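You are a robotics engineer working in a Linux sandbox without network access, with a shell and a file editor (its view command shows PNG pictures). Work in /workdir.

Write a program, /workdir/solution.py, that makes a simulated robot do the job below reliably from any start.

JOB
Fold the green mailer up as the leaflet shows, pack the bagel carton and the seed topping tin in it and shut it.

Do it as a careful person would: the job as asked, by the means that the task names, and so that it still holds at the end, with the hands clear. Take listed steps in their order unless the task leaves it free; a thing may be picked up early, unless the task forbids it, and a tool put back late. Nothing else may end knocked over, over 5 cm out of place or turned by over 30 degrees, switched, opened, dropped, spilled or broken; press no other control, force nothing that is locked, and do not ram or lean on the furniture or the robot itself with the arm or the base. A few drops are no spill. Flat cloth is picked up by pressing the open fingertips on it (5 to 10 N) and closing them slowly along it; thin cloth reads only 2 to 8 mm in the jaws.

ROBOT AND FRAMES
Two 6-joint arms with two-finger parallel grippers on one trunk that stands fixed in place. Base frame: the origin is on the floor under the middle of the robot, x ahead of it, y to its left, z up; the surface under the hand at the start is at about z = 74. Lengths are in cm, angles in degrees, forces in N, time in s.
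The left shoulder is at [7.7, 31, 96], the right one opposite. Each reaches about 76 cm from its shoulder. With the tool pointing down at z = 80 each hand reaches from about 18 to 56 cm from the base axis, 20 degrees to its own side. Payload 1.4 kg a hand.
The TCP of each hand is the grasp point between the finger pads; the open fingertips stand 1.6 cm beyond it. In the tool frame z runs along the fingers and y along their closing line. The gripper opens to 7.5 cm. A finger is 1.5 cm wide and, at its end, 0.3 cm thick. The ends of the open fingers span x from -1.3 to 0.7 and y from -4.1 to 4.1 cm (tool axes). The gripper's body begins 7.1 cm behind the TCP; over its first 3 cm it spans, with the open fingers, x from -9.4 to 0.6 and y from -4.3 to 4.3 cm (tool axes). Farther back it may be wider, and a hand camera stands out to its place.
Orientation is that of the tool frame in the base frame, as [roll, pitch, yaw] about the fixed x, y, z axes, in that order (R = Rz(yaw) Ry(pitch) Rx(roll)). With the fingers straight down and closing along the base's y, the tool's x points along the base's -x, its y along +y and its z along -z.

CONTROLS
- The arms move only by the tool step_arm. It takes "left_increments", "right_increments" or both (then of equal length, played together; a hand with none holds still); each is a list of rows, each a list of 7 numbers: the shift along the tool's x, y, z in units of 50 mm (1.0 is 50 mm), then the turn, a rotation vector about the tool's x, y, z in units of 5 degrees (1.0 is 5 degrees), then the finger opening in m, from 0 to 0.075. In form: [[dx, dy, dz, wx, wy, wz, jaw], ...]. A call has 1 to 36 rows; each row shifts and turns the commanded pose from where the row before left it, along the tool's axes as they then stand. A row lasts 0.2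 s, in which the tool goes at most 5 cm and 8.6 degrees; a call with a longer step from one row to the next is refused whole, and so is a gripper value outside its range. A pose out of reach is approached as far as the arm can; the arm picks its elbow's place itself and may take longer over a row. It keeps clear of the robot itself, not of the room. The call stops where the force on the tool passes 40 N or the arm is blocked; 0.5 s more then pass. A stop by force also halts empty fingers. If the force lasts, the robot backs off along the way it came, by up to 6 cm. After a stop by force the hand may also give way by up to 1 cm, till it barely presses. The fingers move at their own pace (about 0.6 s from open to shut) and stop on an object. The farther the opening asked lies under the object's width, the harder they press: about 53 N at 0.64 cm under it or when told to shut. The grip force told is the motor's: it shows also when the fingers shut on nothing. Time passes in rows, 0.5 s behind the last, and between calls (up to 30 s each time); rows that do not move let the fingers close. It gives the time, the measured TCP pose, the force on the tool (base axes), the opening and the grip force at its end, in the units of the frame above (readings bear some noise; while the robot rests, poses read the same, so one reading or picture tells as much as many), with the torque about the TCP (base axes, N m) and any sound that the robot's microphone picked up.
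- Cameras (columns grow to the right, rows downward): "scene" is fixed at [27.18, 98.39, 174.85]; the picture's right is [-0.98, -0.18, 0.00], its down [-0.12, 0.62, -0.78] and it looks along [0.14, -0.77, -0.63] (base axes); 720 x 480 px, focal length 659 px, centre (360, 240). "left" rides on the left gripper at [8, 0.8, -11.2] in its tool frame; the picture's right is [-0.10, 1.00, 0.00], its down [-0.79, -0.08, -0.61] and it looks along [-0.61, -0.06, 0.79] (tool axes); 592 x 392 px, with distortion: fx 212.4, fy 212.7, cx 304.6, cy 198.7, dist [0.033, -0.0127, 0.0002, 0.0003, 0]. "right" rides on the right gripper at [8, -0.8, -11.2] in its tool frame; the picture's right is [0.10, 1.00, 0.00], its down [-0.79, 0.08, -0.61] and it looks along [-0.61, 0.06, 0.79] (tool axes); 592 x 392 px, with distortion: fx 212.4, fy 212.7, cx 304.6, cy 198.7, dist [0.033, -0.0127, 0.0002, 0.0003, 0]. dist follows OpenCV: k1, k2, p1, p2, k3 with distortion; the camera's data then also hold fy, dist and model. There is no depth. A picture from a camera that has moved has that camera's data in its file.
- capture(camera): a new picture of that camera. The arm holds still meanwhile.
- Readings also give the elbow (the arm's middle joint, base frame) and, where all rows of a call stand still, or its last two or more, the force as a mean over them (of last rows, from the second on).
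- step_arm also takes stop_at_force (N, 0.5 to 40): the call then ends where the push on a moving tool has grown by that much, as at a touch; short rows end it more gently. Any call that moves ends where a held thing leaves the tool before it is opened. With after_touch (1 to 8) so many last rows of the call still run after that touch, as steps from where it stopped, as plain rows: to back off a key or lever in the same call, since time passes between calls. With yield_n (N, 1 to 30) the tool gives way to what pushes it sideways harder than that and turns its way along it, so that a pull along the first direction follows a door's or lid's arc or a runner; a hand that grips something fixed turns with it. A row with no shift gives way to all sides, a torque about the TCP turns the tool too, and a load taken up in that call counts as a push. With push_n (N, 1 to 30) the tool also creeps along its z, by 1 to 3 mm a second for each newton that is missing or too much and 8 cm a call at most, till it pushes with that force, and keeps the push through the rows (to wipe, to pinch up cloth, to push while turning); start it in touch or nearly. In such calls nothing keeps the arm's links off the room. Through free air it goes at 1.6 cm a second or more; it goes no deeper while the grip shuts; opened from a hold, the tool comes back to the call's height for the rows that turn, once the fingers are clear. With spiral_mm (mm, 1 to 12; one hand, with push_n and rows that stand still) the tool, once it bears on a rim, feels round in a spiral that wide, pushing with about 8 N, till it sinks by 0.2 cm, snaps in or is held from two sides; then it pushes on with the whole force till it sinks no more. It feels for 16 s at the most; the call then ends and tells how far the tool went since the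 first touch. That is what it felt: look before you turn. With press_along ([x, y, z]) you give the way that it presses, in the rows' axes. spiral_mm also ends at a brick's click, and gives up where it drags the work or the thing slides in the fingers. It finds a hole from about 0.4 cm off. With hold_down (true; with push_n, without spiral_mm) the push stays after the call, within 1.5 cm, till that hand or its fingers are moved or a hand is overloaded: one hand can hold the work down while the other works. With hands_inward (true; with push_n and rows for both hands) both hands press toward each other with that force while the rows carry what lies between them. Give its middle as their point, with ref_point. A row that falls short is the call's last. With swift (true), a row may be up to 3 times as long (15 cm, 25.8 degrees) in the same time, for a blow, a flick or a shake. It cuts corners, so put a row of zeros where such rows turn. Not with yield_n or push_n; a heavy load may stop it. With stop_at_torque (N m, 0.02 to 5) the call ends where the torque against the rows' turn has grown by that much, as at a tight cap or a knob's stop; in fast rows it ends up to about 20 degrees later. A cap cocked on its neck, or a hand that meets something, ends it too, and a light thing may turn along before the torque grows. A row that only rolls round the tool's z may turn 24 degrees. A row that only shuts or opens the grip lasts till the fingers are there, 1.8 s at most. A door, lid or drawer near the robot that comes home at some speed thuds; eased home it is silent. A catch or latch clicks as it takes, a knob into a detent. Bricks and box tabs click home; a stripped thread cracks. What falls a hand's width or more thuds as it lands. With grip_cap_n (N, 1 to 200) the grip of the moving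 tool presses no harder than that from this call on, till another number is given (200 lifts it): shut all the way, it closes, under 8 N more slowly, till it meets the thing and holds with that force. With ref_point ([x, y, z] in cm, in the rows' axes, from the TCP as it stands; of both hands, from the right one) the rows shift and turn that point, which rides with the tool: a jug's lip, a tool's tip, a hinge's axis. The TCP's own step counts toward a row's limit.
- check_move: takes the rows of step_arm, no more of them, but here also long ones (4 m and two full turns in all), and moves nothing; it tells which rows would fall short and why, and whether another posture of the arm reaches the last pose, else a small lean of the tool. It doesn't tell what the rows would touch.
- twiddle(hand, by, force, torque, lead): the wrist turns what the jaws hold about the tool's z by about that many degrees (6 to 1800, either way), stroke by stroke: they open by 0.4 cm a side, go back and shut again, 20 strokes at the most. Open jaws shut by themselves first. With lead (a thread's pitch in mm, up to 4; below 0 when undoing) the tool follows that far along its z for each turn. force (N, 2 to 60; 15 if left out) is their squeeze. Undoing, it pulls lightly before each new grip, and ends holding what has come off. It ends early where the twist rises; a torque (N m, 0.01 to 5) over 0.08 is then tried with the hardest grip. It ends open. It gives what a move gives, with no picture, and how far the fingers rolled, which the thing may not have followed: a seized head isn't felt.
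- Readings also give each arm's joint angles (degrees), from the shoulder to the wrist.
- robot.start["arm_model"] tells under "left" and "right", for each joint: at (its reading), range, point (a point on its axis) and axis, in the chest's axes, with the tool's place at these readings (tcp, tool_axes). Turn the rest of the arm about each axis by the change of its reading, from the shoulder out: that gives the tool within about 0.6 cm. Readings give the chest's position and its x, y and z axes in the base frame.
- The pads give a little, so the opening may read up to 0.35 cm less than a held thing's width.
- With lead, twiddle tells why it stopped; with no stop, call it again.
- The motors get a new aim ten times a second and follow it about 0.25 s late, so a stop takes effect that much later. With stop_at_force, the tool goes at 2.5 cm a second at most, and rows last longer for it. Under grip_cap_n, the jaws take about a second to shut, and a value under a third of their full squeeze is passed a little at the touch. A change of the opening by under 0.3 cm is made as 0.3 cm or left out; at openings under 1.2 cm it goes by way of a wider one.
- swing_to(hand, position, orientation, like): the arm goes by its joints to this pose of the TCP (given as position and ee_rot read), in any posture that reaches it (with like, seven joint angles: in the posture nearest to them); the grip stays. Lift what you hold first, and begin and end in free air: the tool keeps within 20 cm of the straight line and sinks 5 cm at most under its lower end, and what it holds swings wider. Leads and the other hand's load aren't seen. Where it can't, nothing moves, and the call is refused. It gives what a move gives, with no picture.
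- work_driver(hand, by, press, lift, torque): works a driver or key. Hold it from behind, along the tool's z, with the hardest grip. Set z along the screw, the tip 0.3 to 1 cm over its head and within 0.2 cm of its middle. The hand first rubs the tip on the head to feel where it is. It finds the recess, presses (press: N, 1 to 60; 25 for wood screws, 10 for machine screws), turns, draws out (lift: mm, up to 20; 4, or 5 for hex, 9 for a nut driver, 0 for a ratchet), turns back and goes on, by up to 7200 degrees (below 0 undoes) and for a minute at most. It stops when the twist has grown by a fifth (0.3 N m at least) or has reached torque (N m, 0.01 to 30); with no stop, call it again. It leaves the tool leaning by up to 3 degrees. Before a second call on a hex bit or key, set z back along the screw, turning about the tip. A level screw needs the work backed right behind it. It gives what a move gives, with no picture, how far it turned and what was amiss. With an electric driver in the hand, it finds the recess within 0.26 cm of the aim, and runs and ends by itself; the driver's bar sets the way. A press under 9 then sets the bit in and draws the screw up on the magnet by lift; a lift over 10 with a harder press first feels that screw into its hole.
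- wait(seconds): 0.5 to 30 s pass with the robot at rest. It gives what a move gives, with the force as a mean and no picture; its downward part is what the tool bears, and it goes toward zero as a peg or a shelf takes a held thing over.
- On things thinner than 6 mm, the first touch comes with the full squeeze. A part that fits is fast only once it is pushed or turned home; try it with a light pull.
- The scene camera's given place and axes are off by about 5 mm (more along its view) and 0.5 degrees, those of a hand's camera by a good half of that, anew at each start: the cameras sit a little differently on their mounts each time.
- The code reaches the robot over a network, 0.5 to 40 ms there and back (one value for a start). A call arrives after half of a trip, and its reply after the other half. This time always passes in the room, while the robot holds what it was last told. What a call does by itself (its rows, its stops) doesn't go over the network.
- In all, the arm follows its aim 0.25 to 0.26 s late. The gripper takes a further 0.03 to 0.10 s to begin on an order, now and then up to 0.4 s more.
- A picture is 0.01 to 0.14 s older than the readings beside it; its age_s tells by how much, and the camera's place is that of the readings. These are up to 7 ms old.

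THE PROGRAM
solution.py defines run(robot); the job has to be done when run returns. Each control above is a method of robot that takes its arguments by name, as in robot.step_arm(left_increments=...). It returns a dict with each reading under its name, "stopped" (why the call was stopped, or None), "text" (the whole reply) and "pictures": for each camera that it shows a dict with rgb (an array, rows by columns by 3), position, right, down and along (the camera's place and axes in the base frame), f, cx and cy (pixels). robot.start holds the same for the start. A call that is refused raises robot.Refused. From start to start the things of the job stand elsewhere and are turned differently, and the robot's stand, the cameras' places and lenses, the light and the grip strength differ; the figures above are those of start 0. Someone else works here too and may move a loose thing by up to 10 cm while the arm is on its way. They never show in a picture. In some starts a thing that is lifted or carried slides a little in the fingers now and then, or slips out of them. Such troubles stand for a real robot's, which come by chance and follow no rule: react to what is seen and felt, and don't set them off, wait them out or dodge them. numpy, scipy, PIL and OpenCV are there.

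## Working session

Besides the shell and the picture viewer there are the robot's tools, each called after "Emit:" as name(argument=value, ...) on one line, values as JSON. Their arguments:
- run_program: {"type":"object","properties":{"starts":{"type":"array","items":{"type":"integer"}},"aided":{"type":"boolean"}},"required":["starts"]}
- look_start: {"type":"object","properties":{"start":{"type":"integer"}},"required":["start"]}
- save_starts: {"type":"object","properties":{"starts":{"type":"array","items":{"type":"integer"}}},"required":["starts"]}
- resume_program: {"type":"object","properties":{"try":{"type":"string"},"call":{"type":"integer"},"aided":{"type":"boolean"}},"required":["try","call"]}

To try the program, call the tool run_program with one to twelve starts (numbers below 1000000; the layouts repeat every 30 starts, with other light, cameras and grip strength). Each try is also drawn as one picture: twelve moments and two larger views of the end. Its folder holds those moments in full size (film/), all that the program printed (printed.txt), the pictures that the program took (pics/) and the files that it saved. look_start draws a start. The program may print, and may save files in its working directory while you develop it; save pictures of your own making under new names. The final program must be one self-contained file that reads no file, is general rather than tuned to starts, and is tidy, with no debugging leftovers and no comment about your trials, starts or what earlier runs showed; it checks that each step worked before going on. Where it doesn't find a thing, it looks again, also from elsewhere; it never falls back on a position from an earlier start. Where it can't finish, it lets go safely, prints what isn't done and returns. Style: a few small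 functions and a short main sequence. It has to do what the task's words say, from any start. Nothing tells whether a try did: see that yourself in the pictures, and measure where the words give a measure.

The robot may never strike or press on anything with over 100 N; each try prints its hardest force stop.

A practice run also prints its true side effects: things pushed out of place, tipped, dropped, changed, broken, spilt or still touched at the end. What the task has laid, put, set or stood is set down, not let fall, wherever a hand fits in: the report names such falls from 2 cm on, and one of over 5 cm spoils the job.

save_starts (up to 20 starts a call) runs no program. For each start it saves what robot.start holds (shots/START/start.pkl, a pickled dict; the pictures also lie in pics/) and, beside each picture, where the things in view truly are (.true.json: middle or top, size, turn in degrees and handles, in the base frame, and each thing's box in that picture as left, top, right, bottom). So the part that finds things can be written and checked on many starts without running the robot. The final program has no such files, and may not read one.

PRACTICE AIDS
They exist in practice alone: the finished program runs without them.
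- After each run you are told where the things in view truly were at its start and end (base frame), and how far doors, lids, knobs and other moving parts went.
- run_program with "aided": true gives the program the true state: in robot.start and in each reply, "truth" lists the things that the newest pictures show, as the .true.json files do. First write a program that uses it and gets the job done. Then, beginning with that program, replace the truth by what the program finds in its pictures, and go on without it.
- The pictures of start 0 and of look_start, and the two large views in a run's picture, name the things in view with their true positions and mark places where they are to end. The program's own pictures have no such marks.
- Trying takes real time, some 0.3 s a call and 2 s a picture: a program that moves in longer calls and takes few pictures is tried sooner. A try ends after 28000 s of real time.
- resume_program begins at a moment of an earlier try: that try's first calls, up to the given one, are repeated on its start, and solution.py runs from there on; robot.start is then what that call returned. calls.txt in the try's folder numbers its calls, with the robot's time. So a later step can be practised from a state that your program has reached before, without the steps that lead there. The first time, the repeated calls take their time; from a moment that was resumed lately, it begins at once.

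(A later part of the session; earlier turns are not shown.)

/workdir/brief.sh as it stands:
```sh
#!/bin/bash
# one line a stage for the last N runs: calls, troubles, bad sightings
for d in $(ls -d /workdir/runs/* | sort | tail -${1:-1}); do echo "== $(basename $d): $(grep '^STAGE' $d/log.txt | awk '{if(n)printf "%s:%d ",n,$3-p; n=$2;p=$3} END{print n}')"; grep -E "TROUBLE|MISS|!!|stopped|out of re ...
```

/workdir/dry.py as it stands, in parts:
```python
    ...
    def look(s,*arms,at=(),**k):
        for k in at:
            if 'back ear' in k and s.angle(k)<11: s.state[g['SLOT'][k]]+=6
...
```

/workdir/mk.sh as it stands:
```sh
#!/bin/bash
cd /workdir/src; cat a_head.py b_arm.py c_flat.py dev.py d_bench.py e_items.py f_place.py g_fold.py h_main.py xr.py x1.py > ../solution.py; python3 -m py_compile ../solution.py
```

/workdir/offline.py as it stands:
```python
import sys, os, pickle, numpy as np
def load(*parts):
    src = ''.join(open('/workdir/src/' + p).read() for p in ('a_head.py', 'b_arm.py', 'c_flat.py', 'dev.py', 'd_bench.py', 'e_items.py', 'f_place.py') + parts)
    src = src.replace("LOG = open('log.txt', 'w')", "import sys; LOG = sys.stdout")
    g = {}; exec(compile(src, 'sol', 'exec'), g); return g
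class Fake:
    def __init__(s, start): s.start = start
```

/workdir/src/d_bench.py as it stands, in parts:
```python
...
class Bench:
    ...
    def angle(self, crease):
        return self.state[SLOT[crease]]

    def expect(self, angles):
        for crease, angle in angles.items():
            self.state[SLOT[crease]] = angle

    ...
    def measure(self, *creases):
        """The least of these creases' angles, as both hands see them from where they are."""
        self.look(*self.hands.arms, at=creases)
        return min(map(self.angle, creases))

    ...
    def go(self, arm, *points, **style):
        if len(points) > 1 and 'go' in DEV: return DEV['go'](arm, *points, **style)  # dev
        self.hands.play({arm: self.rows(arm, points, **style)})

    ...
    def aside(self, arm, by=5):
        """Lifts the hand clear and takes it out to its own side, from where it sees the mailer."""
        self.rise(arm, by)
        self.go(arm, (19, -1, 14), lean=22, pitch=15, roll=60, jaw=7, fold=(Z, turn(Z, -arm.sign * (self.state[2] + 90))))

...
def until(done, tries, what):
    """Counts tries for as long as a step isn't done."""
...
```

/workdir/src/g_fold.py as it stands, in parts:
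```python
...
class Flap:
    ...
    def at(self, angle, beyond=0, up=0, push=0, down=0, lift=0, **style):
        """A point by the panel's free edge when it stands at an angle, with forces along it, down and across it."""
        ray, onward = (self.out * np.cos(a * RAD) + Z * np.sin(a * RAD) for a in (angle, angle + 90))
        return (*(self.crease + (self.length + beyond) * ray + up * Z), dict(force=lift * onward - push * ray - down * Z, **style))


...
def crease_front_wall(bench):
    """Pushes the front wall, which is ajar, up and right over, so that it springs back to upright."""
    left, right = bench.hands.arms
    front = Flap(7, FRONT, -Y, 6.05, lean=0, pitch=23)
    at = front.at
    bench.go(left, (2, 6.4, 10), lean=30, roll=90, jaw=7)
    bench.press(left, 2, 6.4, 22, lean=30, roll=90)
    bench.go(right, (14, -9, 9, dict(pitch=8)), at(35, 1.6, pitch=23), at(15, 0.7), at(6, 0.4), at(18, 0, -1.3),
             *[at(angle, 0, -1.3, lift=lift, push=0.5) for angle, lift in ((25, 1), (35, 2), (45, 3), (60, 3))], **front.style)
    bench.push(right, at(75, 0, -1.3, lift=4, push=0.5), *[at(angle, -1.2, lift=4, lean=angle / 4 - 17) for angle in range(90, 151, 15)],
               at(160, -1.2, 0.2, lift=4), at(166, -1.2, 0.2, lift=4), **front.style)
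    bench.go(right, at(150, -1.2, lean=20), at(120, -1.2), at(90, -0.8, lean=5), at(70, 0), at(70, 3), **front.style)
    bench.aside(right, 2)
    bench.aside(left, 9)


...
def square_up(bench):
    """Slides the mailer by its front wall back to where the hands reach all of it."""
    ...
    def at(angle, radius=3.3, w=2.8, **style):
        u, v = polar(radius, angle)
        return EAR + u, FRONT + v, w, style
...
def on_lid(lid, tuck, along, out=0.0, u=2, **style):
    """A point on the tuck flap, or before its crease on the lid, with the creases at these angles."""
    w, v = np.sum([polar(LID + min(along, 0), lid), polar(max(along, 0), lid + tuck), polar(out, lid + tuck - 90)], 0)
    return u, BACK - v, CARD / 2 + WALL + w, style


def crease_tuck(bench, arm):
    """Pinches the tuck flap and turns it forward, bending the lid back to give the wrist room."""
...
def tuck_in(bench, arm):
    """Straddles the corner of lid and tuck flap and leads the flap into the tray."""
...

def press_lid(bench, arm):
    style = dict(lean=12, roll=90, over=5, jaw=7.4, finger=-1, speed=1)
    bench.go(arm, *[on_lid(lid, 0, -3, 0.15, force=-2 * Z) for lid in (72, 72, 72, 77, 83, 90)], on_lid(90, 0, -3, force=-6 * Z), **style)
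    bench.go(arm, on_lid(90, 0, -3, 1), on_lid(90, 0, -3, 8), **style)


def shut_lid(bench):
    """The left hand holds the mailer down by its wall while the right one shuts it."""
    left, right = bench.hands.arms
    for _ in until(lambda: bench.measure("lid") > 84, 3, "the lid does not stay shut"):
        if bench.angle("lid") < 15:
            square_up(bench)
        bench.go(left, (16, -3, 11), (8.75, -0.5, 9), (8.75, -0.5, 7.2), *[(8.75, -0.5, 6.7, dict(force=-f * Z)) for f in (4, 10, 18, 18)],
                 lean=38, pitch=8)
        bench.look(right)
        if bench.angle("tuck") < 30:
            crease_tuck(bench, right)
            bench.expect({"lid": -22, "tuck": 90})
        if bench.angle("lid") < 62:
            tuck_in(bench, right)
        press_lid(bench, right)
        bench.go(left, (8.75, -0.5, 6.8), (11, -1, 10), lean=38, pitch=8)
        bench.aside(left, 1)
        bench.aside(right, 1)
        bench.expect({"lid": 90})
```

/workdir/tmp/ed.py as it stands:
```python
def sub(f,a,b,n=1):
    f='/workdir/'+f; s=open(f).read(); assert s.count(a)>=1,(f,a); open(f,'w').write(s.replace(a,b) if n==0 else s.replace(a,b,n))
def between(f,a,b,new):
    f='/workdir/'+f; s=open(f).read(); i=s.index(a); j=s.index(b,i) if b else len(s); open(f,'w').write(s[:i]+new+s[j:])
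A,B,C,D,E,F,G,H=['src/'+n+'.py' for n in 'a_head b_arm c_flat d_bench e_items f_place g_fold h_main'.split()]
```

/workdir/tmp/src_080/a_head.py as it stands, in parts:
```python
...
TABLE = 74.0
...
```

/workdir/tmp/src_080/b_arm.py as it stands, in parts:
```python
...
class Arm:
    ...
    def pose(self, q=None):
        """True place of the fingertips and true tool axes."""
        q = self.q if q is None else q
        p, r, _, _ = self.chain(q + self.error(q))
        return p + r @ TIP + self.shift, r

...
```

```bash
cd /workdir && cat > tmp/p1.py <<'E'
from ed import *
between(G,'def press_lid(',None,'''def press_lid(bench, arm):
    """Presses the lid down until the fingertip's height shows that it is home."""
    style = dict(lean=12, roll=90, over=5, jaw=7.4, finger=-1, speed=1)
    bench.go(arm, *[on_lid(lid, 0, -4, 0.15, force=-2 * Z) for lid in (77, 77, 83)], **style)
    for i in until(lambda: arm.pose()[0][2] < TABLE + 6.45, 4, "the lid does not go home"):
        bench.go(arm, on_lid(90, 0, -4, force=-(6 + 4 * i) * Z), **style)
    bench.go(arm, on_lid(90, 0, -4, 1), on_lid(90, 0, -4, 8), **style)


def shut_lid(bench):
    """The left hand holds the mailer down by its wall while the right one tucks the flap in."""
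    left, right = bench.hands.arms
    for _ in until(lambda: bench.measure("lid") > 74, 3, "the lid does not stay shut"):
        if bench.angle("lid") < 15:
            square_up(bench)
        bench.go(left, (16, -3, 11), (8.9, -0.5, 9), (8.9, -0.5, 7.2), *[(8.9, -0.5, 6.7, dict(force=-f * Z)) for f in (4, 10, 16, 16)],
                 lean=38, pitch=8)
        bench.look(right)
        if bench.angle("tuck") < 30:
            crease_tuck(bench, right)
            bench.expect({"lid": -22, "tuck": 90})
        tuck_in(bench, right)
        bench.go(left, (8.9, -0.5, 6.8), (11, -1, 10), lean=38, pitch=8)
        bench.aside(left, 1)
        press_lid(bench, right)
        bench.aside(right, 1)
        bench.expect({"lid": 90})

''')
sub(G,'at(160, -1.2, 0.2, lift=4), at(166, -1.2, 0.2, lift=4), ','at(160, -1.2, 0.2, lift=4), ')
E
cd tmp && python3 p1.py; cd ..; ./mk.sh; python3 dry.py none 39,0,-90 2>&1 | grep -v more | cut -c1-190 | tail -3;  for s in 11 4; do sed -n '/STAGE shut/,$p' runs/084_start$s/log.txt | grep -v more | sed -e 's/  */ /g' | cut -c1-150 | grep -E "SEE|M\(" ; done
```

```text
  tin    guard 6.4 phys 4.7 low 13.6 lim 46 trunk 14.0 lid -0.1 wr 6.0
  wings  guard 9.4 phys 8.0 low 9.5 lim 21 trunk 15.6 lid -7.8 wr 6.3
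  shut   guard 2.5 phys 4.7 low 9.3 lim 18 trunk 5.8 lid -8.6 wr 4.6
 SEE (40.5 0.2 -84.3) err (-0.03 -0.01 0.65) 476 lid=1/0 
392 R(2.9 -6.2 3.8) e(-0.1 0.1 0.0) F(-0 1 0) j0.2/53 M(40.3 0.2 -85 tilt4) 
393 R(3.0 -6.0 3.8) e(-0.0 0.2 0.0) F(-2 5 0) j0.2/52 M(39.0 -0.1 -91 tilt4) 
397 R(3.0 -6.1 3.8) e(-0.0 0.0 -0.0) F(1 2 -1) j0.2/52 M(38.9 -0.1 -91 tilt4) 
398 R(2.9 -6.2 3.8) e(-0.1 -0.1 -0.0) F(1 1 -1) j4.0/0 M(38.9 -0.1 -90) 
 SEE (38.8 -0.1 -90.5) err (-0.12 -0.01 -0.55) 453 
 SEE (38.8 -0.2 -90.7) err (-0.13 -0.05 -0.66) 313 
426 R(1.9 -5.4 6.0) e(-0.1 0.6 -0.1) F(-4 4 8) j7.4/0 M(38.6 -0.3 -92) fw=89 l=91 tf=88 
 SEE (38.5 -0.2 -92.5) err (-0.13 0.07 -0.49) 610 back=87/91 lid=90/91 
 SEE (40.0 -0.8 -87.3) err (-0.23 -0.08 0.68) 522 lid=2/1 rw=99/103 
 SEE (40.0 -0.8 -87.5) err (-0.20 -0.10 0.46) 327 rw=99/103 
411 R(2.2 7.9 19.5) e(0.2 0.1 0.0) F(0 0 1) j0.2/52 M(40.2 -0.7 -87) bw=88 fw=90 l=-22 tf=62 
425 R(1.9 -3.2 7.6) e(-0.1 -0.2 0.6) F(1 -1 2) j4.3/1 M(40.4 -0.8 -88) bw=90 fw=89 l=76 tf=100 stopped in row 2 (right hand): the held thing left the 
426 R(1.9 -2.6 7.4) e(-0.1 0.4 0.4) F(-2 -3 8) j4.3/0 M(40.9 -0.7 -87) bw=89 fw=90 l=77 liw=99 
427 R(2.1 -5.8 6.0) e(0.0 0.2 -0.1) F(-1 2 8) j7.4/0 M(38.5 -1.2 -95) bw=91 fw=89 l=91 tf=88 
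 SEE (38.3 -1.3 -94.7) err (-0.20 -0.12 0.29) 489 lid=86/91 rw=99/103 
```

```bash
cd /workdir && cat > tmp/p1.py <<'E'
from ed import *
sub(G,'''(11, -1, 10), lean=38, pitch=8)
        bench.aside(left, 1)
        press_lid(bench, right)
        bench.aside(right, 1)
''','''(11, -1, 10), (18, -1, 12), lean=38, pitch=8)
        press_lid(bench, right)
        bench.aside(right, 1)
        bench.aside(left, 1)
''')
E
cd tmp && python3 p1.py; cd ..; ./mk.sh; python3 dry.py none 39,0,-90 2>&1 | grep -v more | cut -c1-190 | tail -1
```

```text
  shut   guard 3.0 phys 4.7 low 9.3 lim 18 trunk 5.8 lid -8.6 wr 4.6
```

Emit:
run_program(starts=[12,13,14,15,16,17], aided=true)

```text
start 12: the program ran to its end; ended at 192 s after 141 calls; force stops 0; side effects: none; picture: runs/085_start12/film.png
truly, at the start (base frame, cm): green mailer middle [35.0, -1.2, 74.1], turned -125.0 degrees; bagel carton middle [26.9, 26.4, 75.1], turned -73.0 degrees; green mailer inside top [35.4, -1.4, 74.3], turned -125.0 degrees; seed topping tin middle [33.9, -42.1, 74.8], turned 30.0 degrees; green mailer left front ear middle [34.6, 13.2, 74.1], turned to -0.0 degrees (shut 90.0, open 0.0); green mailer right back ear middle [35.5, -15.6, 74.1], turned to 0.0 degrees (shut 90.0, open 0.0); green mailer right lid wing middle [43.2, -19.9, 74.1], turned to 0.0 degrees (shut 90.0, open 0.0); green mailer front wall middle [27.9, 3.9, 74.1], turned to 0.0 degrees (shut 90.0, open 0.0); green mailer left outer wall middle [42.2, 9.0, 74.1], turned to -0.0 degrees (shut 90.0, open 0.0); green mailer left wall top middle [44.2, 11.9, 74.1], turned to 0.0 degrees (shut 90.0, open 0.0); green mailer right wall top middle [25.8, -14.2, 74.1], turned to 0.0 degrees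 (shut 90.0, open 0.0); green mailer right outer wall middle [27.8, -11.4, 74.1], turned to -0.0 degrees (shut 90.0, open 0.0); green mailer right inner wall middle [23.8, -17.0, 74.1], turned to 0.0 degrees (shut 90.0, open 0.0); green mailer left inner wall middle [46.2, 14.7, 74.1], turned to 0.0 degrees (shut 90.0, open 0.0); green mailer lid middle [49.3, -11.3, 74.1], turned to -0.0 degrees (shut 90.0, open 0.0); green mailer back wall middle [42.2, -6.3, 74.1], turned to -0.0 degrees (shut 90.0, open 0.0)
truly, at the end (base frame, cm): green mailer middle [35.0, -1.2, 74.1], turned -125.0 degrees; bagel carton middle [26.9, 26.4, 75.1], turned -73.0 degrees; green mailer inside top [35.4, -1.4, 74.3], turned -125.0 degrees; seed topping tin middle [33.9, -42.1, 74.8], turned 30.0 degrees; green mailer left front ear middle [34.6, 13.2, 74.1], turned to -0.0 degrees (shut 90.0, open 0.0); green mailer right back ear middle [35.5, -15.6, 74.1], turned to 0.0 degrees (shut 90.0, open 0.0); green mailer right lid wing middle [43.2, -19.9, 74.1], turned to 0.0 degrees (shut 90.0, open 0.0); green mailer right wall top middle [25.8, -14.2, 74.1], turned to 0.0 degrees (shut 90.0, open 0.0); green mailer right inner wall middle [23.8, -17.0, 74.1], turned to 0.0 degrees (shut 90.0, open 0.0); green mailer right outer wall middle [27.8, -11.4, 74.1], turned to -0.0 degrees (shut 90.0, open 0.0); green mailer left wall top middle [44.2, 11.9, 74.1], turned to 0.0 degrees (shut 90.0, open 0.0); green mailer left outer wall middle [42.2, 9.0, 74.1], turned to -0.0 degrees (shut 90.0, open 0.0); green mailer left inner wall middle [46.2, 14.7, 74.1], turned to 0.0 degrees (shut 90.0, open 0.0); green mailer front wall middle [27.9, 3.9, 74.1], turned to 0.0 degrees (shut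 90.0, open 0.0); green mailer back wall middle [42.2, -6.3, 74.1], turned to -0.0 degrees (shut 90.0, open 0.0); green mailer lid middle [49.3, -11.3, 74.1], turned to -0.0 degrees (shut 90.0, open 0.0)
truly, parts that move: green mailer left front ear turns from 90 (shut) to 0 (open) degrees: -0 at the start, -0 to -0 on the way, -0 at the end; green mailer right back ear turns from 90 (shut) to 0 (open) degrees: 0 at the start, 0 to 0 on the way, 0 at the end; green mailer right lid wing turns from 90 (shut) to 0 (open) degrees: 0 at the start, 0 to 0 on the way, 0 at the end; green mailer front wall turns from 90 (shut) to 0 (open) degrees: 0 at the start, 0 to 0 on the way, 0 at the end; green mailer left outer wall turns from 90 (shut) to 0 (open) degrees: -0 at the start, -0 to -0 on the way, -0 at the end; green mailer left wall top turns from 90 (shut) to 0 (open) degrees: 0 at the start, 0 to 0 on the way, 0 at the end; green mailer right wall top turns from 90 (shut) to 0 (open) degrees: 0 at the start, 0 to 0 on the way, 0 at the end; green mailer right outer wall turns from 90 (shut) to 0 (open) degrees: -0 at the start, -0 to -0 on the way, -0 at the end
Trouble: the bagel carton is not to be seen
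Trouble: the bagel carton is not to be seen
Trouble: the bagel carton is not to be seen
Trouble: the bagel carton is not to be seen
Not done: laying the blank out, the left back ear, the right back ear, the front wall, the right front ear, the left front ear, the back and right walls, the left wall, packing the carton, packing the tin, the lid's wings, shutting the lid

start 13: the program ran to its end; ended at 636 s after 539 calls; force stops 0; side effects: none; picture: runs/085_start13/film.png
truly, at the start (base frame, cm): green mailer middle [41.2, -4.6, 74.1], turned 15.0 degrees; bagel carton middle [46.3, 34.8, 75.1], turned 45.0 degrees; green mailer inside top [41.1, -4.3, 74.3], turned 15.0 degrees; seed topping tin middle [45.0, -31.2, 74.8], turned 4.0 degrees; green mailer left lid wing middle [26.5, 9.4, 74.1], turned to 0.0 degrees (shut 90.0, open 0.0); green mailer lid middle [36.6, 12.2, 74.1], turned to -0.0 degrees (shut 90.0, open 0.0); green mailer tuck flap middle [34.4, 20.2, 74.1], turned to -0.0 degrees (shut 90.0, open 0.0); green mailer back wall middle [38.9, 3.9, 74.1], turned to -0.0 degrees (shut 90.0, open 0.0); green mailer left back ear middle [27.8, 0.7, 74.1], turned to 0.0 degrees (shut 90.0, open 0.0); green mailer right lid wing middle [46.8, 15.0, 74.1], turned to 0.0 degrees (shut 90.0, open 0.0); green mailer right back ear middle [50.0, 6.7, 74.1], turned to 0.0 degrees (shut 90.0, open 0.0); green mailer left outer wall middle [29.2, -7.9, 74.1], turned to -0.0 degrees (shut 90.0, open 0.0); green mailer left wall top middle [25.8, -8.9, 74.1], turned to -0.0 degrees (shut 90.0, open 0.0); green mailer left inner wall middle [22.5, -9.8, 74.1], turned to -0.0 degrees (shut 90.0, open 0.0); green mailer right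 outer wall middle [53.3, -1.3, 74.1], turned to -0.0 degrees (shut 90.0, open 0.0); green mailer front wall middle [43.5, -13.1, 74.1], turned to 0.0 degrees (shut 90.0, open 0.0)
truly, at the end (base frame, cm): green mailer middle [35.5, -0.3, 74.1], turned -91.0 degrees; green mailer right wall top middle [35.2, -14.4, 78.7], turned to 46.3 degrees (shut 90.0, open 0.0); green mailer right inner wall middle [35.3, -11.6, 80.4], turned to 64.9 degrees (shut 90.0, open 0.0); green mailer left wall top middle [35.7, 8.7, 80.5], turned to 80.0 degrees (shut 90.0, open 0.0); green mailer right outer wall middle [35.3, -12.0, 76.3], turned to 41.6 degrees (shut 90.0, open 0.0); green mailer left outer wall middle [35.7, 9.0, 77.3], turned to 89.6 degrees (shut 90.0, open 0.0); green mailer left lid wing middle [35.6, 7.4, 78.9], turned to 102.0 degrees (shut 90.0, open 0.0); green mailer left front ear middle [32.4, 8.7, 77.3], turned to 89.5 degrees (shut 90.0, open 0.0); green mailer right front ear middle [32.0, -9.3, 77.3], turned to 88.7 degrees (shut 90.0, open 0.0); green mailer lid middle [35.8, -0.3, 81.1], turned to 83.6 degrees (shut 90.0, open 0.0); green mailer tuck flap middle [30.2, -0.2, 79.0], turned to 94.0 degrees (shut 90.0, open 0.0); green mailer back wall middle [41.2, -0.4, 77.3], turned to 89.4 degrees (shut 90.0, open 0.0); green mailer front wall middle [29.7, -0.2, 77.3], turned to 87.1 degrees (shut 90.0, open 0.0); leaflet middle [74.8, 5.9, 87.3], turned -71.0 degrees
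truly, parts that move: green mailer left lid wing turns from 90 (shut) to 0 (open) degrees: 0 at the start, 0 to 172 on the way, 102 at the end; green mailer lid turns from 90 (shut) to 0 (open) degrees: -0 at the start, -20.7 to 83.6 on the way, 83.6 at the end; green mailer tuck flap turns from 90 (shut) to 0 (open) degrees: -0 at the start, -1 to 115.2 on the way, 94 at the end; green mailer back wall turns from 90 (shut) to 0 (open) degrees: -0 at the start, -0 to 89.7 on the way, 89.4 at the end; green mailer left back ear turns from 90 (shut) to 0 (open) degrees: 0 at the start, 0 to 172 on the way, 89.5 at the end; green mailer right lid wing turns from 90 (shut) to 0 (open) degrees: 0 at the start, 0 to 172 on the way, 102.9 at the end; green mailer right back ear turns from 90 (shut) to 0 (open) degrees: 0 at the start, 0 to 172 on the way, 86.6 at the end; green mailer left outer wall turns from 90 (shut) to 0 (open) degrees: -0 at the start, -0 to 91 on the way, 89.6 at the end
Trouble: something slipped from the fingers
Trouble: the left wall's tabs have not clicked
Trouble: the fingers have missed the tuck flap
Trouble: the lid does not go home
The mailer is folded, packed and shut.

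start 14: the program ran to its end; ended at 566 s after 448 calls; force stops 0; side effects: none; picture: runs/085_start14/film.png
truly, at the start (base frame, cm): green mailer middle [38.3, -12.7, 74.1], turned -14.0 degrees; bagel carton middle [32.3, 32.1, 75.1], turned 145.0 degrees; green mailer inside top [38.4, -12.3, 74.3], turned -14.0 degrees; seed topping tin middle [47.5, -41.3, 74.8], turned 125.0 degrees; green mailer left lid wing middle [32.5, 6.9, 74.1], turned to 0.0 degrees (shut 90.0, open 0.0); green mailer left back ear middle [29.4, -1.4, 74.1], turned to 0.0 degrees (shut 90.0, open 0.0); green mailer left wall top middle [22.9, -8.7, 74.1], turned to -0.0 degrees (shut 90.0, open 0.0); green mailer left outer wall middle [26.2, -9.6, 74.1], turned to -0.0 degrees (shut 90.0, open 0.0); green mailer left inner wall middle [19.5, -7.8, 74.1], turned to -0.0 degrees (shut 90.0, open 0.0); green mailer lid middle [42.7, 4.2, 74.1], turned to -0.0 degrees (shut 90.0, open 0.0); green mailer back wall middle [40.5, -4.1, 74.1], turned to -0.0 degrees (shut 90.0, open 0.0); green mailer tuck flap middle [44.7, 12.2, 74.1], turned to -0.0 degrees (shut 90.0, open 0.0); green mailer left front ear middle [25.0, -18.2, 74.1], turned to -0.0 degrees (shut 90.0, open 0.0); green mailer right lid wing middle [52.9, 1.6, 74.1], turned to 0.0 degrees (shut 90.0, open 0.0); green mailer right back ear middle [51.6, -7.2, 74.1], turned to 0.0 degrees (shut 90.0, open 0.0); green mailer front wall middle [36.2, -21.2, 74.1], turned to 0.0 degrees (shut 90.0, open 0.0)
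truly, at the end (base frame, cm): green mailer middle [36.4, -1.5, 74.1], turned -96.0 degrees; green mailer right wall top middle [35.5, -10.5, 80.5], turned to 79.5 degrees (shut 90.0, open 0.0); green mailer left wall top middle [37.3, 7.5, 80.5], turned to 80.6 degrees (shut 90.0, open 0.0); green mailer right lid wing middle [35.5, -9.1, 79.0], turned to 103.1 degrees (shut 90.0, open 0.0); green mailer right outer wall middle [35.5, -10.8, 77.3], turned to 89.6 degrees (shut 90.0, open 0.0); green mailer left outer wall middle [37.3, 7.8, 77.3], turned to 89.6 degrees (shut 90.0, open 0.0); green mailer left lid wing middle [37.0, 6.2, 79.0], turned to 103.0 degrees (shut 90.0, open 0.0); green mailer lid middle [36.6, -1.5, 81.2], turned to 81.8 degrees (shut 90.0, open 0.0); green mailer tuck flap middle [31.1, -1.0, 79.2], turned to 96.2 degrees (shut 90.0, open 0.0); green mailer back wall middle [42.0, -2.1, 77.3], turned to 90.2 degrees (shut 90.0, open 0.0); green mailer front wall middle [30.7, -0.9, 77.3], turned to 88.7 degrees (shut 90.0, open 0.0); leaflet middle [77.2, -15.3, 87.3], turned -91.0 degrees
truly, parts that move: green mailer left lid wing turns from 90 (shut) to 0 (open) degrees: 0 at the start, 0 to 172 on the way, 103 at the end; green mailer left back ear turns from 90 (shut) to 0 (open) degrees: 0 at the start, 0 to 172 on the way, 89.5 at the end; green mailer left wall top turns from 90 (shut) to 0 (open) degrees: -0 at the start, -0 to 91.7 on the way, 80.6 at the end; green mailer left outer wall turns from 90 (shut) to 0 (open) degrees: -0 at the start, -0 to 90.4 on the way, 89.6 at the end; green mailer left inner wall turns from 90 (shut) to 0 (open) degrees: -0 at the start, -0 to 111.2 on the way, 98.7 at the end; green mailer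 lid turns from 90 (shut) to 0 (open) degrees: -0 at the start, -22 to 81.8 on the way, 81.8 at the end; green mailer back wall turns from 90 (shut) to 0 (open) degrees: -0 at the start, -5.9 to 91.1 on the way, 90.2 at the end; green mailer tuck flap turns from 90 (shut) to 0 (open) degrees: -0 at the start, -0 to 115 on the way, 96.2 at the end
Trouble: the lid does not go home
The mailer is folded, packed and shut.

start 15: the program ran to its end; ended at 549 s after 435 calls; force stops 0; side effects: none; picture: runs/085_start15/film.png
truly, at the start (base frame, cm): green mailer middle [33.4, -6.3, 74.1], turned -58.0 degrees; bagel carton middle [38.2, 25.1, 75.1], turned 175.0 degrees; green mailer inside top [33.8, -6.1, 74.3], turned -58.0 degrees; seed topping tin middle [35.2, -39.5, 74.8], turned -95.0 degrees; green mailer left wall top middle [25.0, 7.3, 74.1], turned to 0.0 degrees (shut 90.0, open 0.0); green mailer left outer wall middle [26.8, 4.3, 74.1], turned to -0.0 degrees (shut 90.0, open 0.0); green mailer left inner wall middle [23.1, 10.2, 74.1], turned to 0.0 degrees (shut 90.0, open 0.0); green mailer left back ear middle [34.7, 8.0, 74.1], turned to 0.0 degrees (shut 90.0, open 0.0); green mailer left front ear middle [20.0, -1.1, 74.1], turned to -0.0 degrees (shut 90.0, open 0.0); green mailer back wall middle [40.9, -1.6, 74.1], turned to -0.0 degrees (shut 90.0, open 0.0); green mailer left lid wing middle [42.7, 11.9, 74.1], turned to 0.0 degrees (shut 90.0, open 0.0); green mailer front wall middle [26.0, -10.9, 74.1], turned to 0.0 degrees (shut 90.0, open 0.0); green mailer lid middle [48.2, 2.9, 74.1], turned to -0.0 degrees (shut 90.0, open 0.0); green mailer right back ear middle [46.9, -11.5, 74.1], turned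 to 0.0 degrees (shut 90.0, open 0.0); green mailer right outer wall middle [40.0, -16.9, 74.1], turned to -0.0 degrees (shut 90.0, open 0.0); green mailer right front ear middle [32.1, -20.6, 74.1], turned to -0.0 degrees (shut 90.0, open 0.0)
truly, at the end (base frame, cm): green mailer middle [36.6, -1.6, 74.1], turned -96.0 degrees; bagel carton middle [37.3, -1.2, 75.4], turned 84.0 degrees; green mailer right wall top middle [35.6, -10.5, 80.5], turned to 79.1 degrees (shut 90.0, open 0.0); green mailer left wall top middle [37.6, 7.4, 80.5], turned to 79.8 degrees (shut 90.0, open 0.0); green mailer right lid wing middle [35.6, -9.2, 79.0], turned to 103.1 degrees (shut 90.0, open 0.0); green mailer right outer wall middle [35.6, -10.9, 77.3], turned to 89.7 degrees (shut 90.0, open 0.0); green mailer left outer wall middle [37.6, 7.7, 77.3], turned to 89.6 degrees (shut 90.0, open 0.0); green mailer left lid wing middle [37.3, 6.1, 79.0], turned to 102.2 degrees (shut 90.0, open 0.0); green mailer lid middle [36.8, -1.6, 81.2], turned to 81.9 degrees (shut 90.0, open 0.0); green mailer tuck flap middle [31.3, -1.0, 79.1], turned to 96.2 degrees (shut 90.0, open 0.0); green mailer back wall middle [42.2, -2.2, 77.3], turned to 90.3 degrees (shut 90.0, open 0.0); green mailer front wall middle [30.9, -1.0, 77.3], turned to 88.7 degrees (shut 90.0, open 0.0); leaflet middle [76.9, -8.0, 87.3], turned -93.0 degrees
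truly, parts that move: green mailer left wall top turns from 90 (shut) to 0 (open) degrees: 0 at the start, 0 to 89.7 on the way, 79.8 at the end; green mailer left outer wall turns from 90 (shut) to 0 (open) degrees: -0 at the start, -0 to 90.4 on the way, 89.6 at the end; green mailer left inner wall turns from 90 (shut) to 0 (open) degrees: 0 at the start, 0 to 108.1 on the way, 99.5 at the end; green mailer left back ear turns from 90 (shut) to 0 (open) degrees: 0 at the start, 0 to 172 on the way, 89.5 at the end; green mailer left front ear turns from 90 (shut) to 0 (open) degrees: -0 at the start, -44.5 to 172 on the way, 89.5 at the end; green mailer back wall turns from 90 (shut) to 0 (open) degrees: -0 at the start, -0.2 to 91 on the way, 90.3 at the end; green mailer left lid wing turns from 90 (shut) to 0 (open) degrees: 0 at the start, 0 to 172 on the way, 102.2 at the end; green mailer front wall turns from 90 (shut) to 0 (open) degrees: 0 at the start, 0 to 151.6 on the way, 88.7 at the end
Trouble: the lid does not go home
The mailer is folded, packed and shut.

start 16: the program ran to its end; ended at 383 s after 322 calls; force stops 0; side effects: none; picture: runs/085_start16/film.png
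truly, at the start (base frame, cm): green mailer middle [34.8, -3.0, 74.1], turned -127.0 degrees; bagel carton middle [48.3, 30.5, 75.1], turned 86.0 degrees; green mailer inside top [35.2, -3.2, 74.3], turned -127.0 degrees; seed topping tin middle [29.8, -44.8, 74.8], turned 103.0 degrees; green mailer right wall top middle [25.2, -15.8, 74.1], turned to 0.0 degrees (shut 90.0, open 0.0); green mailer right outer wall middle [27.3, -13.0, 74.1], turned to -0.0 degrees (shut 90.0, open 0.0); green mailer right inner wall middle [23.2, -18.5, 74.1], turned to 0.0 degrees (shut 90.0, open 0.0); green mailer right back ear middle [34.9, -17.4, 74.1], turned to 0.0 degrees (shut 90.0, open 0.0); green mailer right front ear middle [21.0, -7.0, 74.1], turned to -0.0 degrees (shut 90.0, open 0.0); green mailer right lid wing middle [42.5, -21.9, 74.1], turned to 0.0 degrees (shut 90.0, open 0.0); green mailer back wall middle [41.9, -8.3, 74.1], turned to -0.0 degrees (shut 90.0, open 0.0); green mailer front wall middle [27.8, 2.3, 74.1], turned to 0.0 degrees (shut 90.0, open 0.0); green mailer lid middle [48.8, -13.5, 74.1], turned to -0.0 degrees (shut 90.0, open 0.0); green mailer left back ear middle [48.7, 1.0, 74.1], turned to 0.0 degrees (shut 90.0, open 0.0); green mailer left outer wall middle [42.4, 7.0, 74.1], turned to -0.0 degrees (shut 90.0, open 0.0); green mailer tuck flap middle [55.4, -18.4, 74.1], turned to -0.0 degrees (shut 90.0, open 0.0)
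truly, at the end (base frame, cm): green mailer middle [43.9, 2.6, 74.2], turned -55.0 degrees; bagel carton middle [47.2, 36.9, 75.1], turned -180.0 degrees; green mailer inside top [44.2, 2.9, 74.3], turned -55.0 degrees; seed topping tin middle [29.8, -44.8, 74.8], turned 103.0 degrees; green mailer left lid wing middle [49.9, 19.7, 81.7], turned to -0.1 degrees (shut 90.0, open 0.0); green mailer left back ear middle [43.9, 13.7, 78.0], turned to 88.6 degrees (shut 90.0, open 0.0); green mailer lid middle [55.9, 11.1, 81.7], turned to -0.9 degrees (shut 90.0, open 0.0); green mailer tuck flap middle [61.2, 14.8, 86.9], turned to 0.1 degrees (shut 90.0, open 0.0); green mailer back wall middle [50.5, 7.3, 76.2], turned to 40.2 degrees (shut 90.0, open 0.0); green mailer left front ear middle [35.8, 7.9, 77.5], turned to 89.6 degrees (shut 90.0, open 0.0); green mailer left outer wall middle [36.7, 12.8, 74.2], turned to -0.0 degrees (shut 90.0, open 0.0); green mailer left wall top middle [34.7, 15.7, 74.2], turned to 0.5 degrees (shut 90.0, open 0.0); green mailer right inner wall middle [51.7, -8.5, 79.2], turned to 64.0 degrees (shut 90.0, open 0.0); green mailer left inner wall middle [32.7, 18.5, 74.2], turned to 0.6 degrees (shut 90.0, open 0.0); green mailer right wall top middle [52.8, -10.0, 76.5], turned to 46.1 degrees (shut 90.0, open 0.0); green mailer front wall middle [38.9, -0.9, 77.2], turned to 82.4 degrees (shut 90.0, open 0.0)
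truly, parts that move: green mailer right wall top turns from 90 (shut) to 0 (open) degrees: 0 at the start, 0 to 86.7 on the way, 46.1 at the end; green mailer right outer wall turns from 90 (shut) to 0 (open) degrees: -0 at the start, -0 to 90.4 on the way, 18.7 at the end; green mailer right inner wall turns from 90 (shut) to 0 (open) degrees: 0 at the start, 0 to 111.7 on the way, 64 at the end; green mailer right back ear turns from 90 (shut) to 0 (open) degrees: 0 at the start, 0 to 172 on the way, 85 at the end; green mailer right front ear turns from 90 (shut) to 0 (open) degrees: -0 at the start, -37.7 to 172 on the way, 90.5 at the end; green mailer right lid wing turns from 90 (shut) to 0 (open) degrees: 0 at the start, -0.1 to 0.2 on the way, 0.2 at the end; green mailer back wall turns from 90 (shut) to 0 (open) degrees: -0 at the start, -0.1 to 90.4 on the way, 40.2 at the end; green mailer front wall turns from 90 (shut) to 0 (open) degrees: 0 at the start, 0 to 149.8 on the way, 82.4 at the end
Trouble: something slipped from the fingers
Trouble: an arm was stopped
Trouble: the fingers have missed the right wall
Trouble: the fingers have missed the right wall
Trouble: the fingers have missed the right wall
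Not done: the left wall, packing the carton, packing the tin, the lid's wings, shutting the lid

start 17: the program ran to its end; ended at 522 s after 418 calls; force stops 0; side effects: none; picture: runs/085_start17/film.png
truly, at the start (base frame, cm): green mailer middle [46.4, 2.2, 74.1], turned -86.0 degrees; bagel carton middle [45.0, 44.2, 75.1], turned 13.0 degrees; green mailer inside top [46.8, 2.2, 74.3], turned -86.0 degrees; seed topping tin middle [38.1, -24.6, 74.8], turned 55.0 degrees; green mailer right front ear middle [38.7, -9.9, 74.1], turned to -0.0 degrees (shut 90.0, open 0.0); green mailer left front ear middle [36.9, 13.0, 74.1], turned to -0.0 degrees (shut 90.0, open 0.0); green mailer front wall middle [37.7, 1.5, 74.1], turned to 0.0 degrees (shut 90.0, open 0.0); green mailer left wall top middle [45.2, 18.1, 74.1], turned to 0.0 degrees (shut 90.0, open 0.0); green mailer left inner wall middle [44.9, 21.5, 74.1], turned to 0.0 degrees (shut 90.0, open 0.0); green mailer left outer wall middle [45.5, 14.7, 74.1], turned to -0.0 degrees (shut 90.0, open 0.0); green mailer right outer wall middle [47.4, -10.3, 74.1], turned to -0.0 degrees (shut 90.0, open 0.0); green mailer right wall top middle [47.7, -13.7, 74.1], turned to 0.0 degrees (shut 90.0, open 0.0); green mailer right inner wall middle [47.9, -17.2, 74.1], turned to 0.0 degrees (shut 90.0, open 0.0); green mailer left back ear middle [54.2, 14.3, 74.1], turned to 0.0 degrees (shut 90.0, open 0.0); green mailer right back ear middle [56.0, -8.6, 74.1], turned to 0.0 degrees (shut 90.0, open 0.0); green mailer back wall middle [55.2, 2.9, 74.1], turned to -0.0 degrees (shut 90.0, open 0.0)
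truly, at the end (base frame, cm): green mailer right wall top middle [36.0, -10.2, 80.5], turned to 79.6 degrees (shut 90.0, open 0.0); green mailer left wall top middle [38.9, 7.6, 80.5], turned to 79.9 degrees (shut 90.0, open 0.0); green mailer right outer wall middle [35.9, -10.5, 77.3], turned to 89.6 degrees (shut 90.0, open 0.0); green mailer left outer wall middle [39.0, 7.9, 77.3], turned to 89.6 degrees (shut 90.0, open 0.0); green mailer right inner wall middle [36.0, -9.8, 77.5], turned to 99.7 degrees (shut 90.0, open 0.0); green mailer left inner wall middle [38.9, 7.2, 77.5], turned to 99.3 degrees (shut 90.0, open 0.0); green mailer lid middle [37.5, -1.3, 80.2], turned to 91.4 degrees (shut 90.0, open 0.0); green mailer back wall middle [43.0, -2.2, 77.3], turned to 91.0 degrees (shut 90.0, open 0.0); green mailer front wall middle [31.8, -0.4, 77.3], turned to 89.2 degrees (shut 90.0, open 0.0)
truly, parts that move: green mailer right front ear turns from 90 (shut) to 0 (open) degrees: -0 at the start, -47.6 to 172 on the way, 89.5 at the end; green mailer left front ear turns from 90 (shut) to 0 (open) degrees: -0 at the start, -47.6 to 172 on the way, 89.5 at the end; green mailer front wall turns from 90 (shut) to 0 (open) degrees: 0 at the start, 0 to 152.5 on the way, 89.2 at the end; green mailer left wall top turns from 90 (shut) to 0 (open) degrees: 0 at the start, 0 to 96.3 on the way, 79.9 at the end; green mailer left inner wall turns from 90 (shut) to 0 (open) degrees: 0 at the start, 0 to 107.3 on the way, 99.3 at the end; green mailer left outer wall turns from 90 (shut) to 0 (open) degrees: -0 at the start, -0 to 90.4 on the way, 89.6 at the end; green mailer right outer wall turns from 90 (shut) to 0 (open) degrees: -0 at the start,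 -0 to 90.4 on the way, 89.6 at the end; green mailer right wall top turns from 90 (shut) to 0 (open) degrees: 0 at the start, 0 to 91.6 on the way, 79.6 at the end
The mailer is folded, packed and shut.
```

```bash
cd /workdir; ./brief.sh 6 200 8; sed -n '/STAGE shut/,$p' runs/085_start14/log.txt | grep -v more | sed -e 's/  */ /g' | cut -c1-150 | sed -n '20,42p'
```

```text
== 085_start12: lay:141 end
MISS swing left 0.6 at [52. 26. 96.] q [ 5.34 51.04 31.09 86. 91.48 2.57]
TROUBLE the bagel carton is not to be seen 24
MISS left 4.2 at [ 33.47 51.87 107.78] q [-37.18 22.6 58.14 85.85 92.36 3.53]
MISS right 0.5 at [ 24.25 -45.75 105. ] q [-41.29 -6.03 88.92 83.06 91.44 -5.13]
MISS right 0.6 at [ 24.25 -45.75 105. ] q [-41.29 -5.88 88.71 83.06 91.44 -5.13]
MISS swing left 0.6 at [52. 26. 96.] q [ 5.31 51.18 30.84 86. 91.41 2.57]
TROUBLE the bagel carton is not to be seen 60
MISS left 4.3 at [ 33.65 52.33 107.92] q [-37.52 23.64 56.32 85.84 92.4 3.69]
Trouble: the bagel carton is not to be seen
Trouble: the bagel carton is not to be seen
Not done: laying the blank out, the left back ear, the right back ear, the front wall, the right front ear, the left front ear, the back and right walls, the left wall, packing the carton, packing the
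== 085_start13: lay:62 lbe:25 rbe:25 front:40 rfe:31 lfe:18 right:52 left:120 carton:28 tin:28 wings:30 shut:80 end
237 R(9.0 -3.1 0.9) e(0.0 -1.6 -1.9) F(-1 -0 1) j0.9/4 M(38.7 -0.2 -92 tilt1) lbe=90 riw=109 rwt=72 stopped in row 1 (right hand): the held thing left the tool; the commanded pose is now the measured 
TROUBLE something slipped from the fingers 237
TROUBLE the left wall's tabs have not clicked 357
 SEE (37.5 -1.5 -90.8) err (-0.65 0.04 1.18) 226 back=88/82 lt=0/74 li=0/105 ro=90/52 rt=0/48 ri=0/66 !!
 SEE (36.2 -1.4 -90.1) err (-0.85 0.08 0.94) 151 front=87/82 back=88/82 lid=0/7 lt=0/74 li=0/105 ro=90/51 rt=0/48 ri=0/66 !!
 SEE (36.0 -1.2 -94.1) err (-0.24 0.26 -1.14) 166 front=87/82 back=88/83 lid=0/6 lt=0/74 li=0/105 ro=90/52 rt=0/48 ri=0/66 !!
 SEE (37.6 -0.1 -90.1) err (-0.39 -0.01 0.88) 200 back=88/83 lt=0/77 li=0/103 ro=90/45 rt=0/47 ri=0/66 !!
TROUBLE the fingers have missed the tuck flap 480
Trouble: the fingers have missed the tuck flap
Trouble: the lid does not go home
The mailer is folded, packed and shut.
== 085_start14: lay:70 lbe:25 rbe:25 front:41 rfe:31 lfe:18 right:52 left:58 carton:28 tin:25 wings:30 shut:45 end
238 R(9.1 -0.2 2.8) e(-0.3 -0.2 -0.2) F(0 -0 1) j1.6/3 M(39.8 -0.4 -87 tilt1) lbe=86 rfe=89 riw=96 row=89 rwt=75 stopped in row 9 (right hand): the held thing left the tool; the commanded pose is now 
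TROUBLE the lid does not go home 432
Trouble: the lid does not go home
The mailer is folded, packed and shut.
== 085_start15: lay:63 lbe:25 rbe:25 front:42 rfe:31 lfe:18 right:60 left:42 carton:28 tin:26 wings:30 shut:45 end
 SEE (30.0 -3.0 48.0) err (-3.40 3.30 106.00) !!
 SEE (34.7 -6.2 -59.9) err (1.31 0.12 -1.88) !!
 SEE (35.8 1.8 -95.4) err (0.55 0.00 -4.42) !!
 SEE (37.8 -0.7 -88.0) err (-0.07 -0.45 0.03) !!
282 L(-9.4 -0.6 2.5) e(0.0 -0.6 -0.5) F(0 1 0) j1.6/0 M(38.2 -0.6 -89) liw=107 low=90 lwt=70 riw=101 stopped in row 9 (left hand): the held thing left the tool; the commanded pose is now the measured 
TROUBLE the lid does not go home 419
Trouble: the lid does not go home
The mailer is folded, packed and shut.
== 085_start16: lay:59 lbe:25 rbe:25 front:39 rfe:31 lfe:18 right:53 left:72 end
234 R(9.1 -2.7 0.3) e(0.1 -1.2 -2.5) F(-0 1 -1) j1.1/4 M(39.2 0.1 -90 tilt1) riw=109 rwt=69 stopped in row 1 (right hand): the held thing left the tool; the commanded pose is now the measured one 
TROUBLE something slipped from the fingers 234
 SEE (38.4 -11.8 -50.5) err (5.05 -0.32 -0.52) 80 front=84/74 back=89/42 rbe=90/85 ro=1/52 rt=0/38 ri=0/60 !!
 SEE (38.3 -11.7 -50.7) err (4.99 -0.25 -0.66) 97 front=84/74 back=89/42 rbe=90/85 ro=119/52 rt=0/38 ri=0/60 !!
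 SEE (38.2 -11.7 -50.4) err (4.94 -0.23 -0.37) 84 front=84/74 back=89/42 lo=19/0 rbe=90/85 ro=90/52 rt=0/38 ri=0/60 !!
 SEE (47.5 -12.5 -54.2) err (2.77 -4.12 0.77) 115 back=89/40 lo=19/0 rfe=90/95 rbe=90/85 ro=90/22 rt=0/46 ri=0/64 !!
258 L(-26.7 1.6 7.0) e(-2.0 1.6 6.0) F(1 -0 0) j0.9/0 ["left hand out of reach, approached as far as the arm can: row 13 (row 13: the arm would meet the robot's body; short by 0.7 cm and 4.0 degrees)"
TROUBLE an arm was stopped 258
Trouble: the fingers have missed the right wall
Trouble: the fingers have missed the right wall
Not done: the left wall, packing the carton, packing the tin, the lid's wings, shutting the lid
== 085_start17: lay:59 lbe:25 rbe:25 front:40 rfe:31 lfe:18 right:62 left:40 carton:28 tin:26 wings:30 shut:34 end
226 R(9.7 -0.3 2.6) e(0.3 -0.3 -0.4) F(0 -1 0) j1.6/0 M(39.8 -0.3 -86 tilt1) lbe=86 riw=109 rwt=69 stopped in row 9 (right hand): the held thing left the tool; the commanded pose is now the measured o
277 L(-9.1 -0.9 2.6) e(0.3 -0.9 -0.4) F(-1 0 0) j1.5/9 M(39.2 -0.2 -91) liw=100 lwt=72 stopped in row 9 (left hand): the held thing left the tool; the commanded pose is now the measured one 
 SEE (38.8 0.1 -91.8) err (-0.25 0.27 0.22) 491 !!
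The mailer is folded, packed and shut.
424 R(2.0 -2.5 9.8) e(0.0 0.1 0.2) F(0 -1 5) j4.3/1 l=56 tf=111 
425 R(1.9 -3.0 8.3) e(-0.1 -0.1 0.1) F(6 -6 3) j4.3/2 l=68 tf=105 
426 R(1.8 -2.9 7.5) e(-0.2 0.1 0.6) F(4 -7 7) j4.3/1 bw=90 l=76 tf=101 
427 L(-18.1 -1.2 11.7) e(-0.1 -0.2 -0.3) F(2 -2 -4) j0.0/44 M(39.3 -1.4 -92) tf=100 
428 R(2.2 -4.6 7.4) e(0.2 0.3 0.3) F(1 2 5) j7.5/0 M(36.4 -1.5 -96) fw=88 l=74 
429 R(2.2 -4.7 6.8) e(0.2 0.3 0.7) F(-1 2 13) j7.4/0 fw=89 l=82 tf=96 
430 R(2.2 -4.8 6.8) e(0.2 0.2 0.7) F(-1 3 18) j7.4/0 
431 R(2.3 -4.8 6.8) e(0.3 0.2 0.6) F(-0 2 20) j7.4/0 
432 R(2.5 -5.0 6.6) e(0.5 0.1 0.4) F(0 2 24) j7.4/0 
TROUBLE the lid does not go home 432
433 L(-18.1 -1.2 11.8) e(0.0 -0.0 0.1) F(0 -1 -0) j0.0/44 
434 L(-18.2 -1.1 11.9) e(-0.1 -0.0 0.2) F(1 -3 -2) j5.0/0 
435 L(-18.2 -1.3 23.6) e(-0.0 -0.2 -0.3) F(2 -5 -4) j5.0/0 fw=88 
436 R(2.3 -4.7 6.9) e(-0.2 0.3 0.3) F(1 -0 7) j7.4/0 
437 R(2.2 -4.7 6.9) e(-0.3 0.3 0.3) F(1 1 7) j7.4/0 
438 R(2.2 -4.8 18.6) e(-0.0 -0.2 -0.3) F(2 -0 -5) j7.5/0 fw=89 
439 L(-18.3 -1.3 24.8) e(-0.1 -0.0 0.0) F(2 -2 -2) j5.0/0 
440 L(-19.0 -2.3 13.8) e(-0.1 -0.2 -0.2) F(-1 4 -0) j7.1/0 low=90 
441 R(2.2 -5.0 19.4) e(-0.0 -0.1 -0.2) F(2 -1 -2) j7.5/0 
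442 R(18.9 -0.1 13.9) e(-0.1 -0.1 -0.1) F(-1 4 1) j7.0/0 rbe=90 
443 scene fw=89
 SEE (36.2 -1.5 -95.7) err (-0.18 0.01 0.31) 435 lid=-22/82 tuck=90/96 
 SEE (36.2 -1.5 -95.8) err (-0.18 -0.04 0.24) 575 lid=81/82 tuck=90/96 
```

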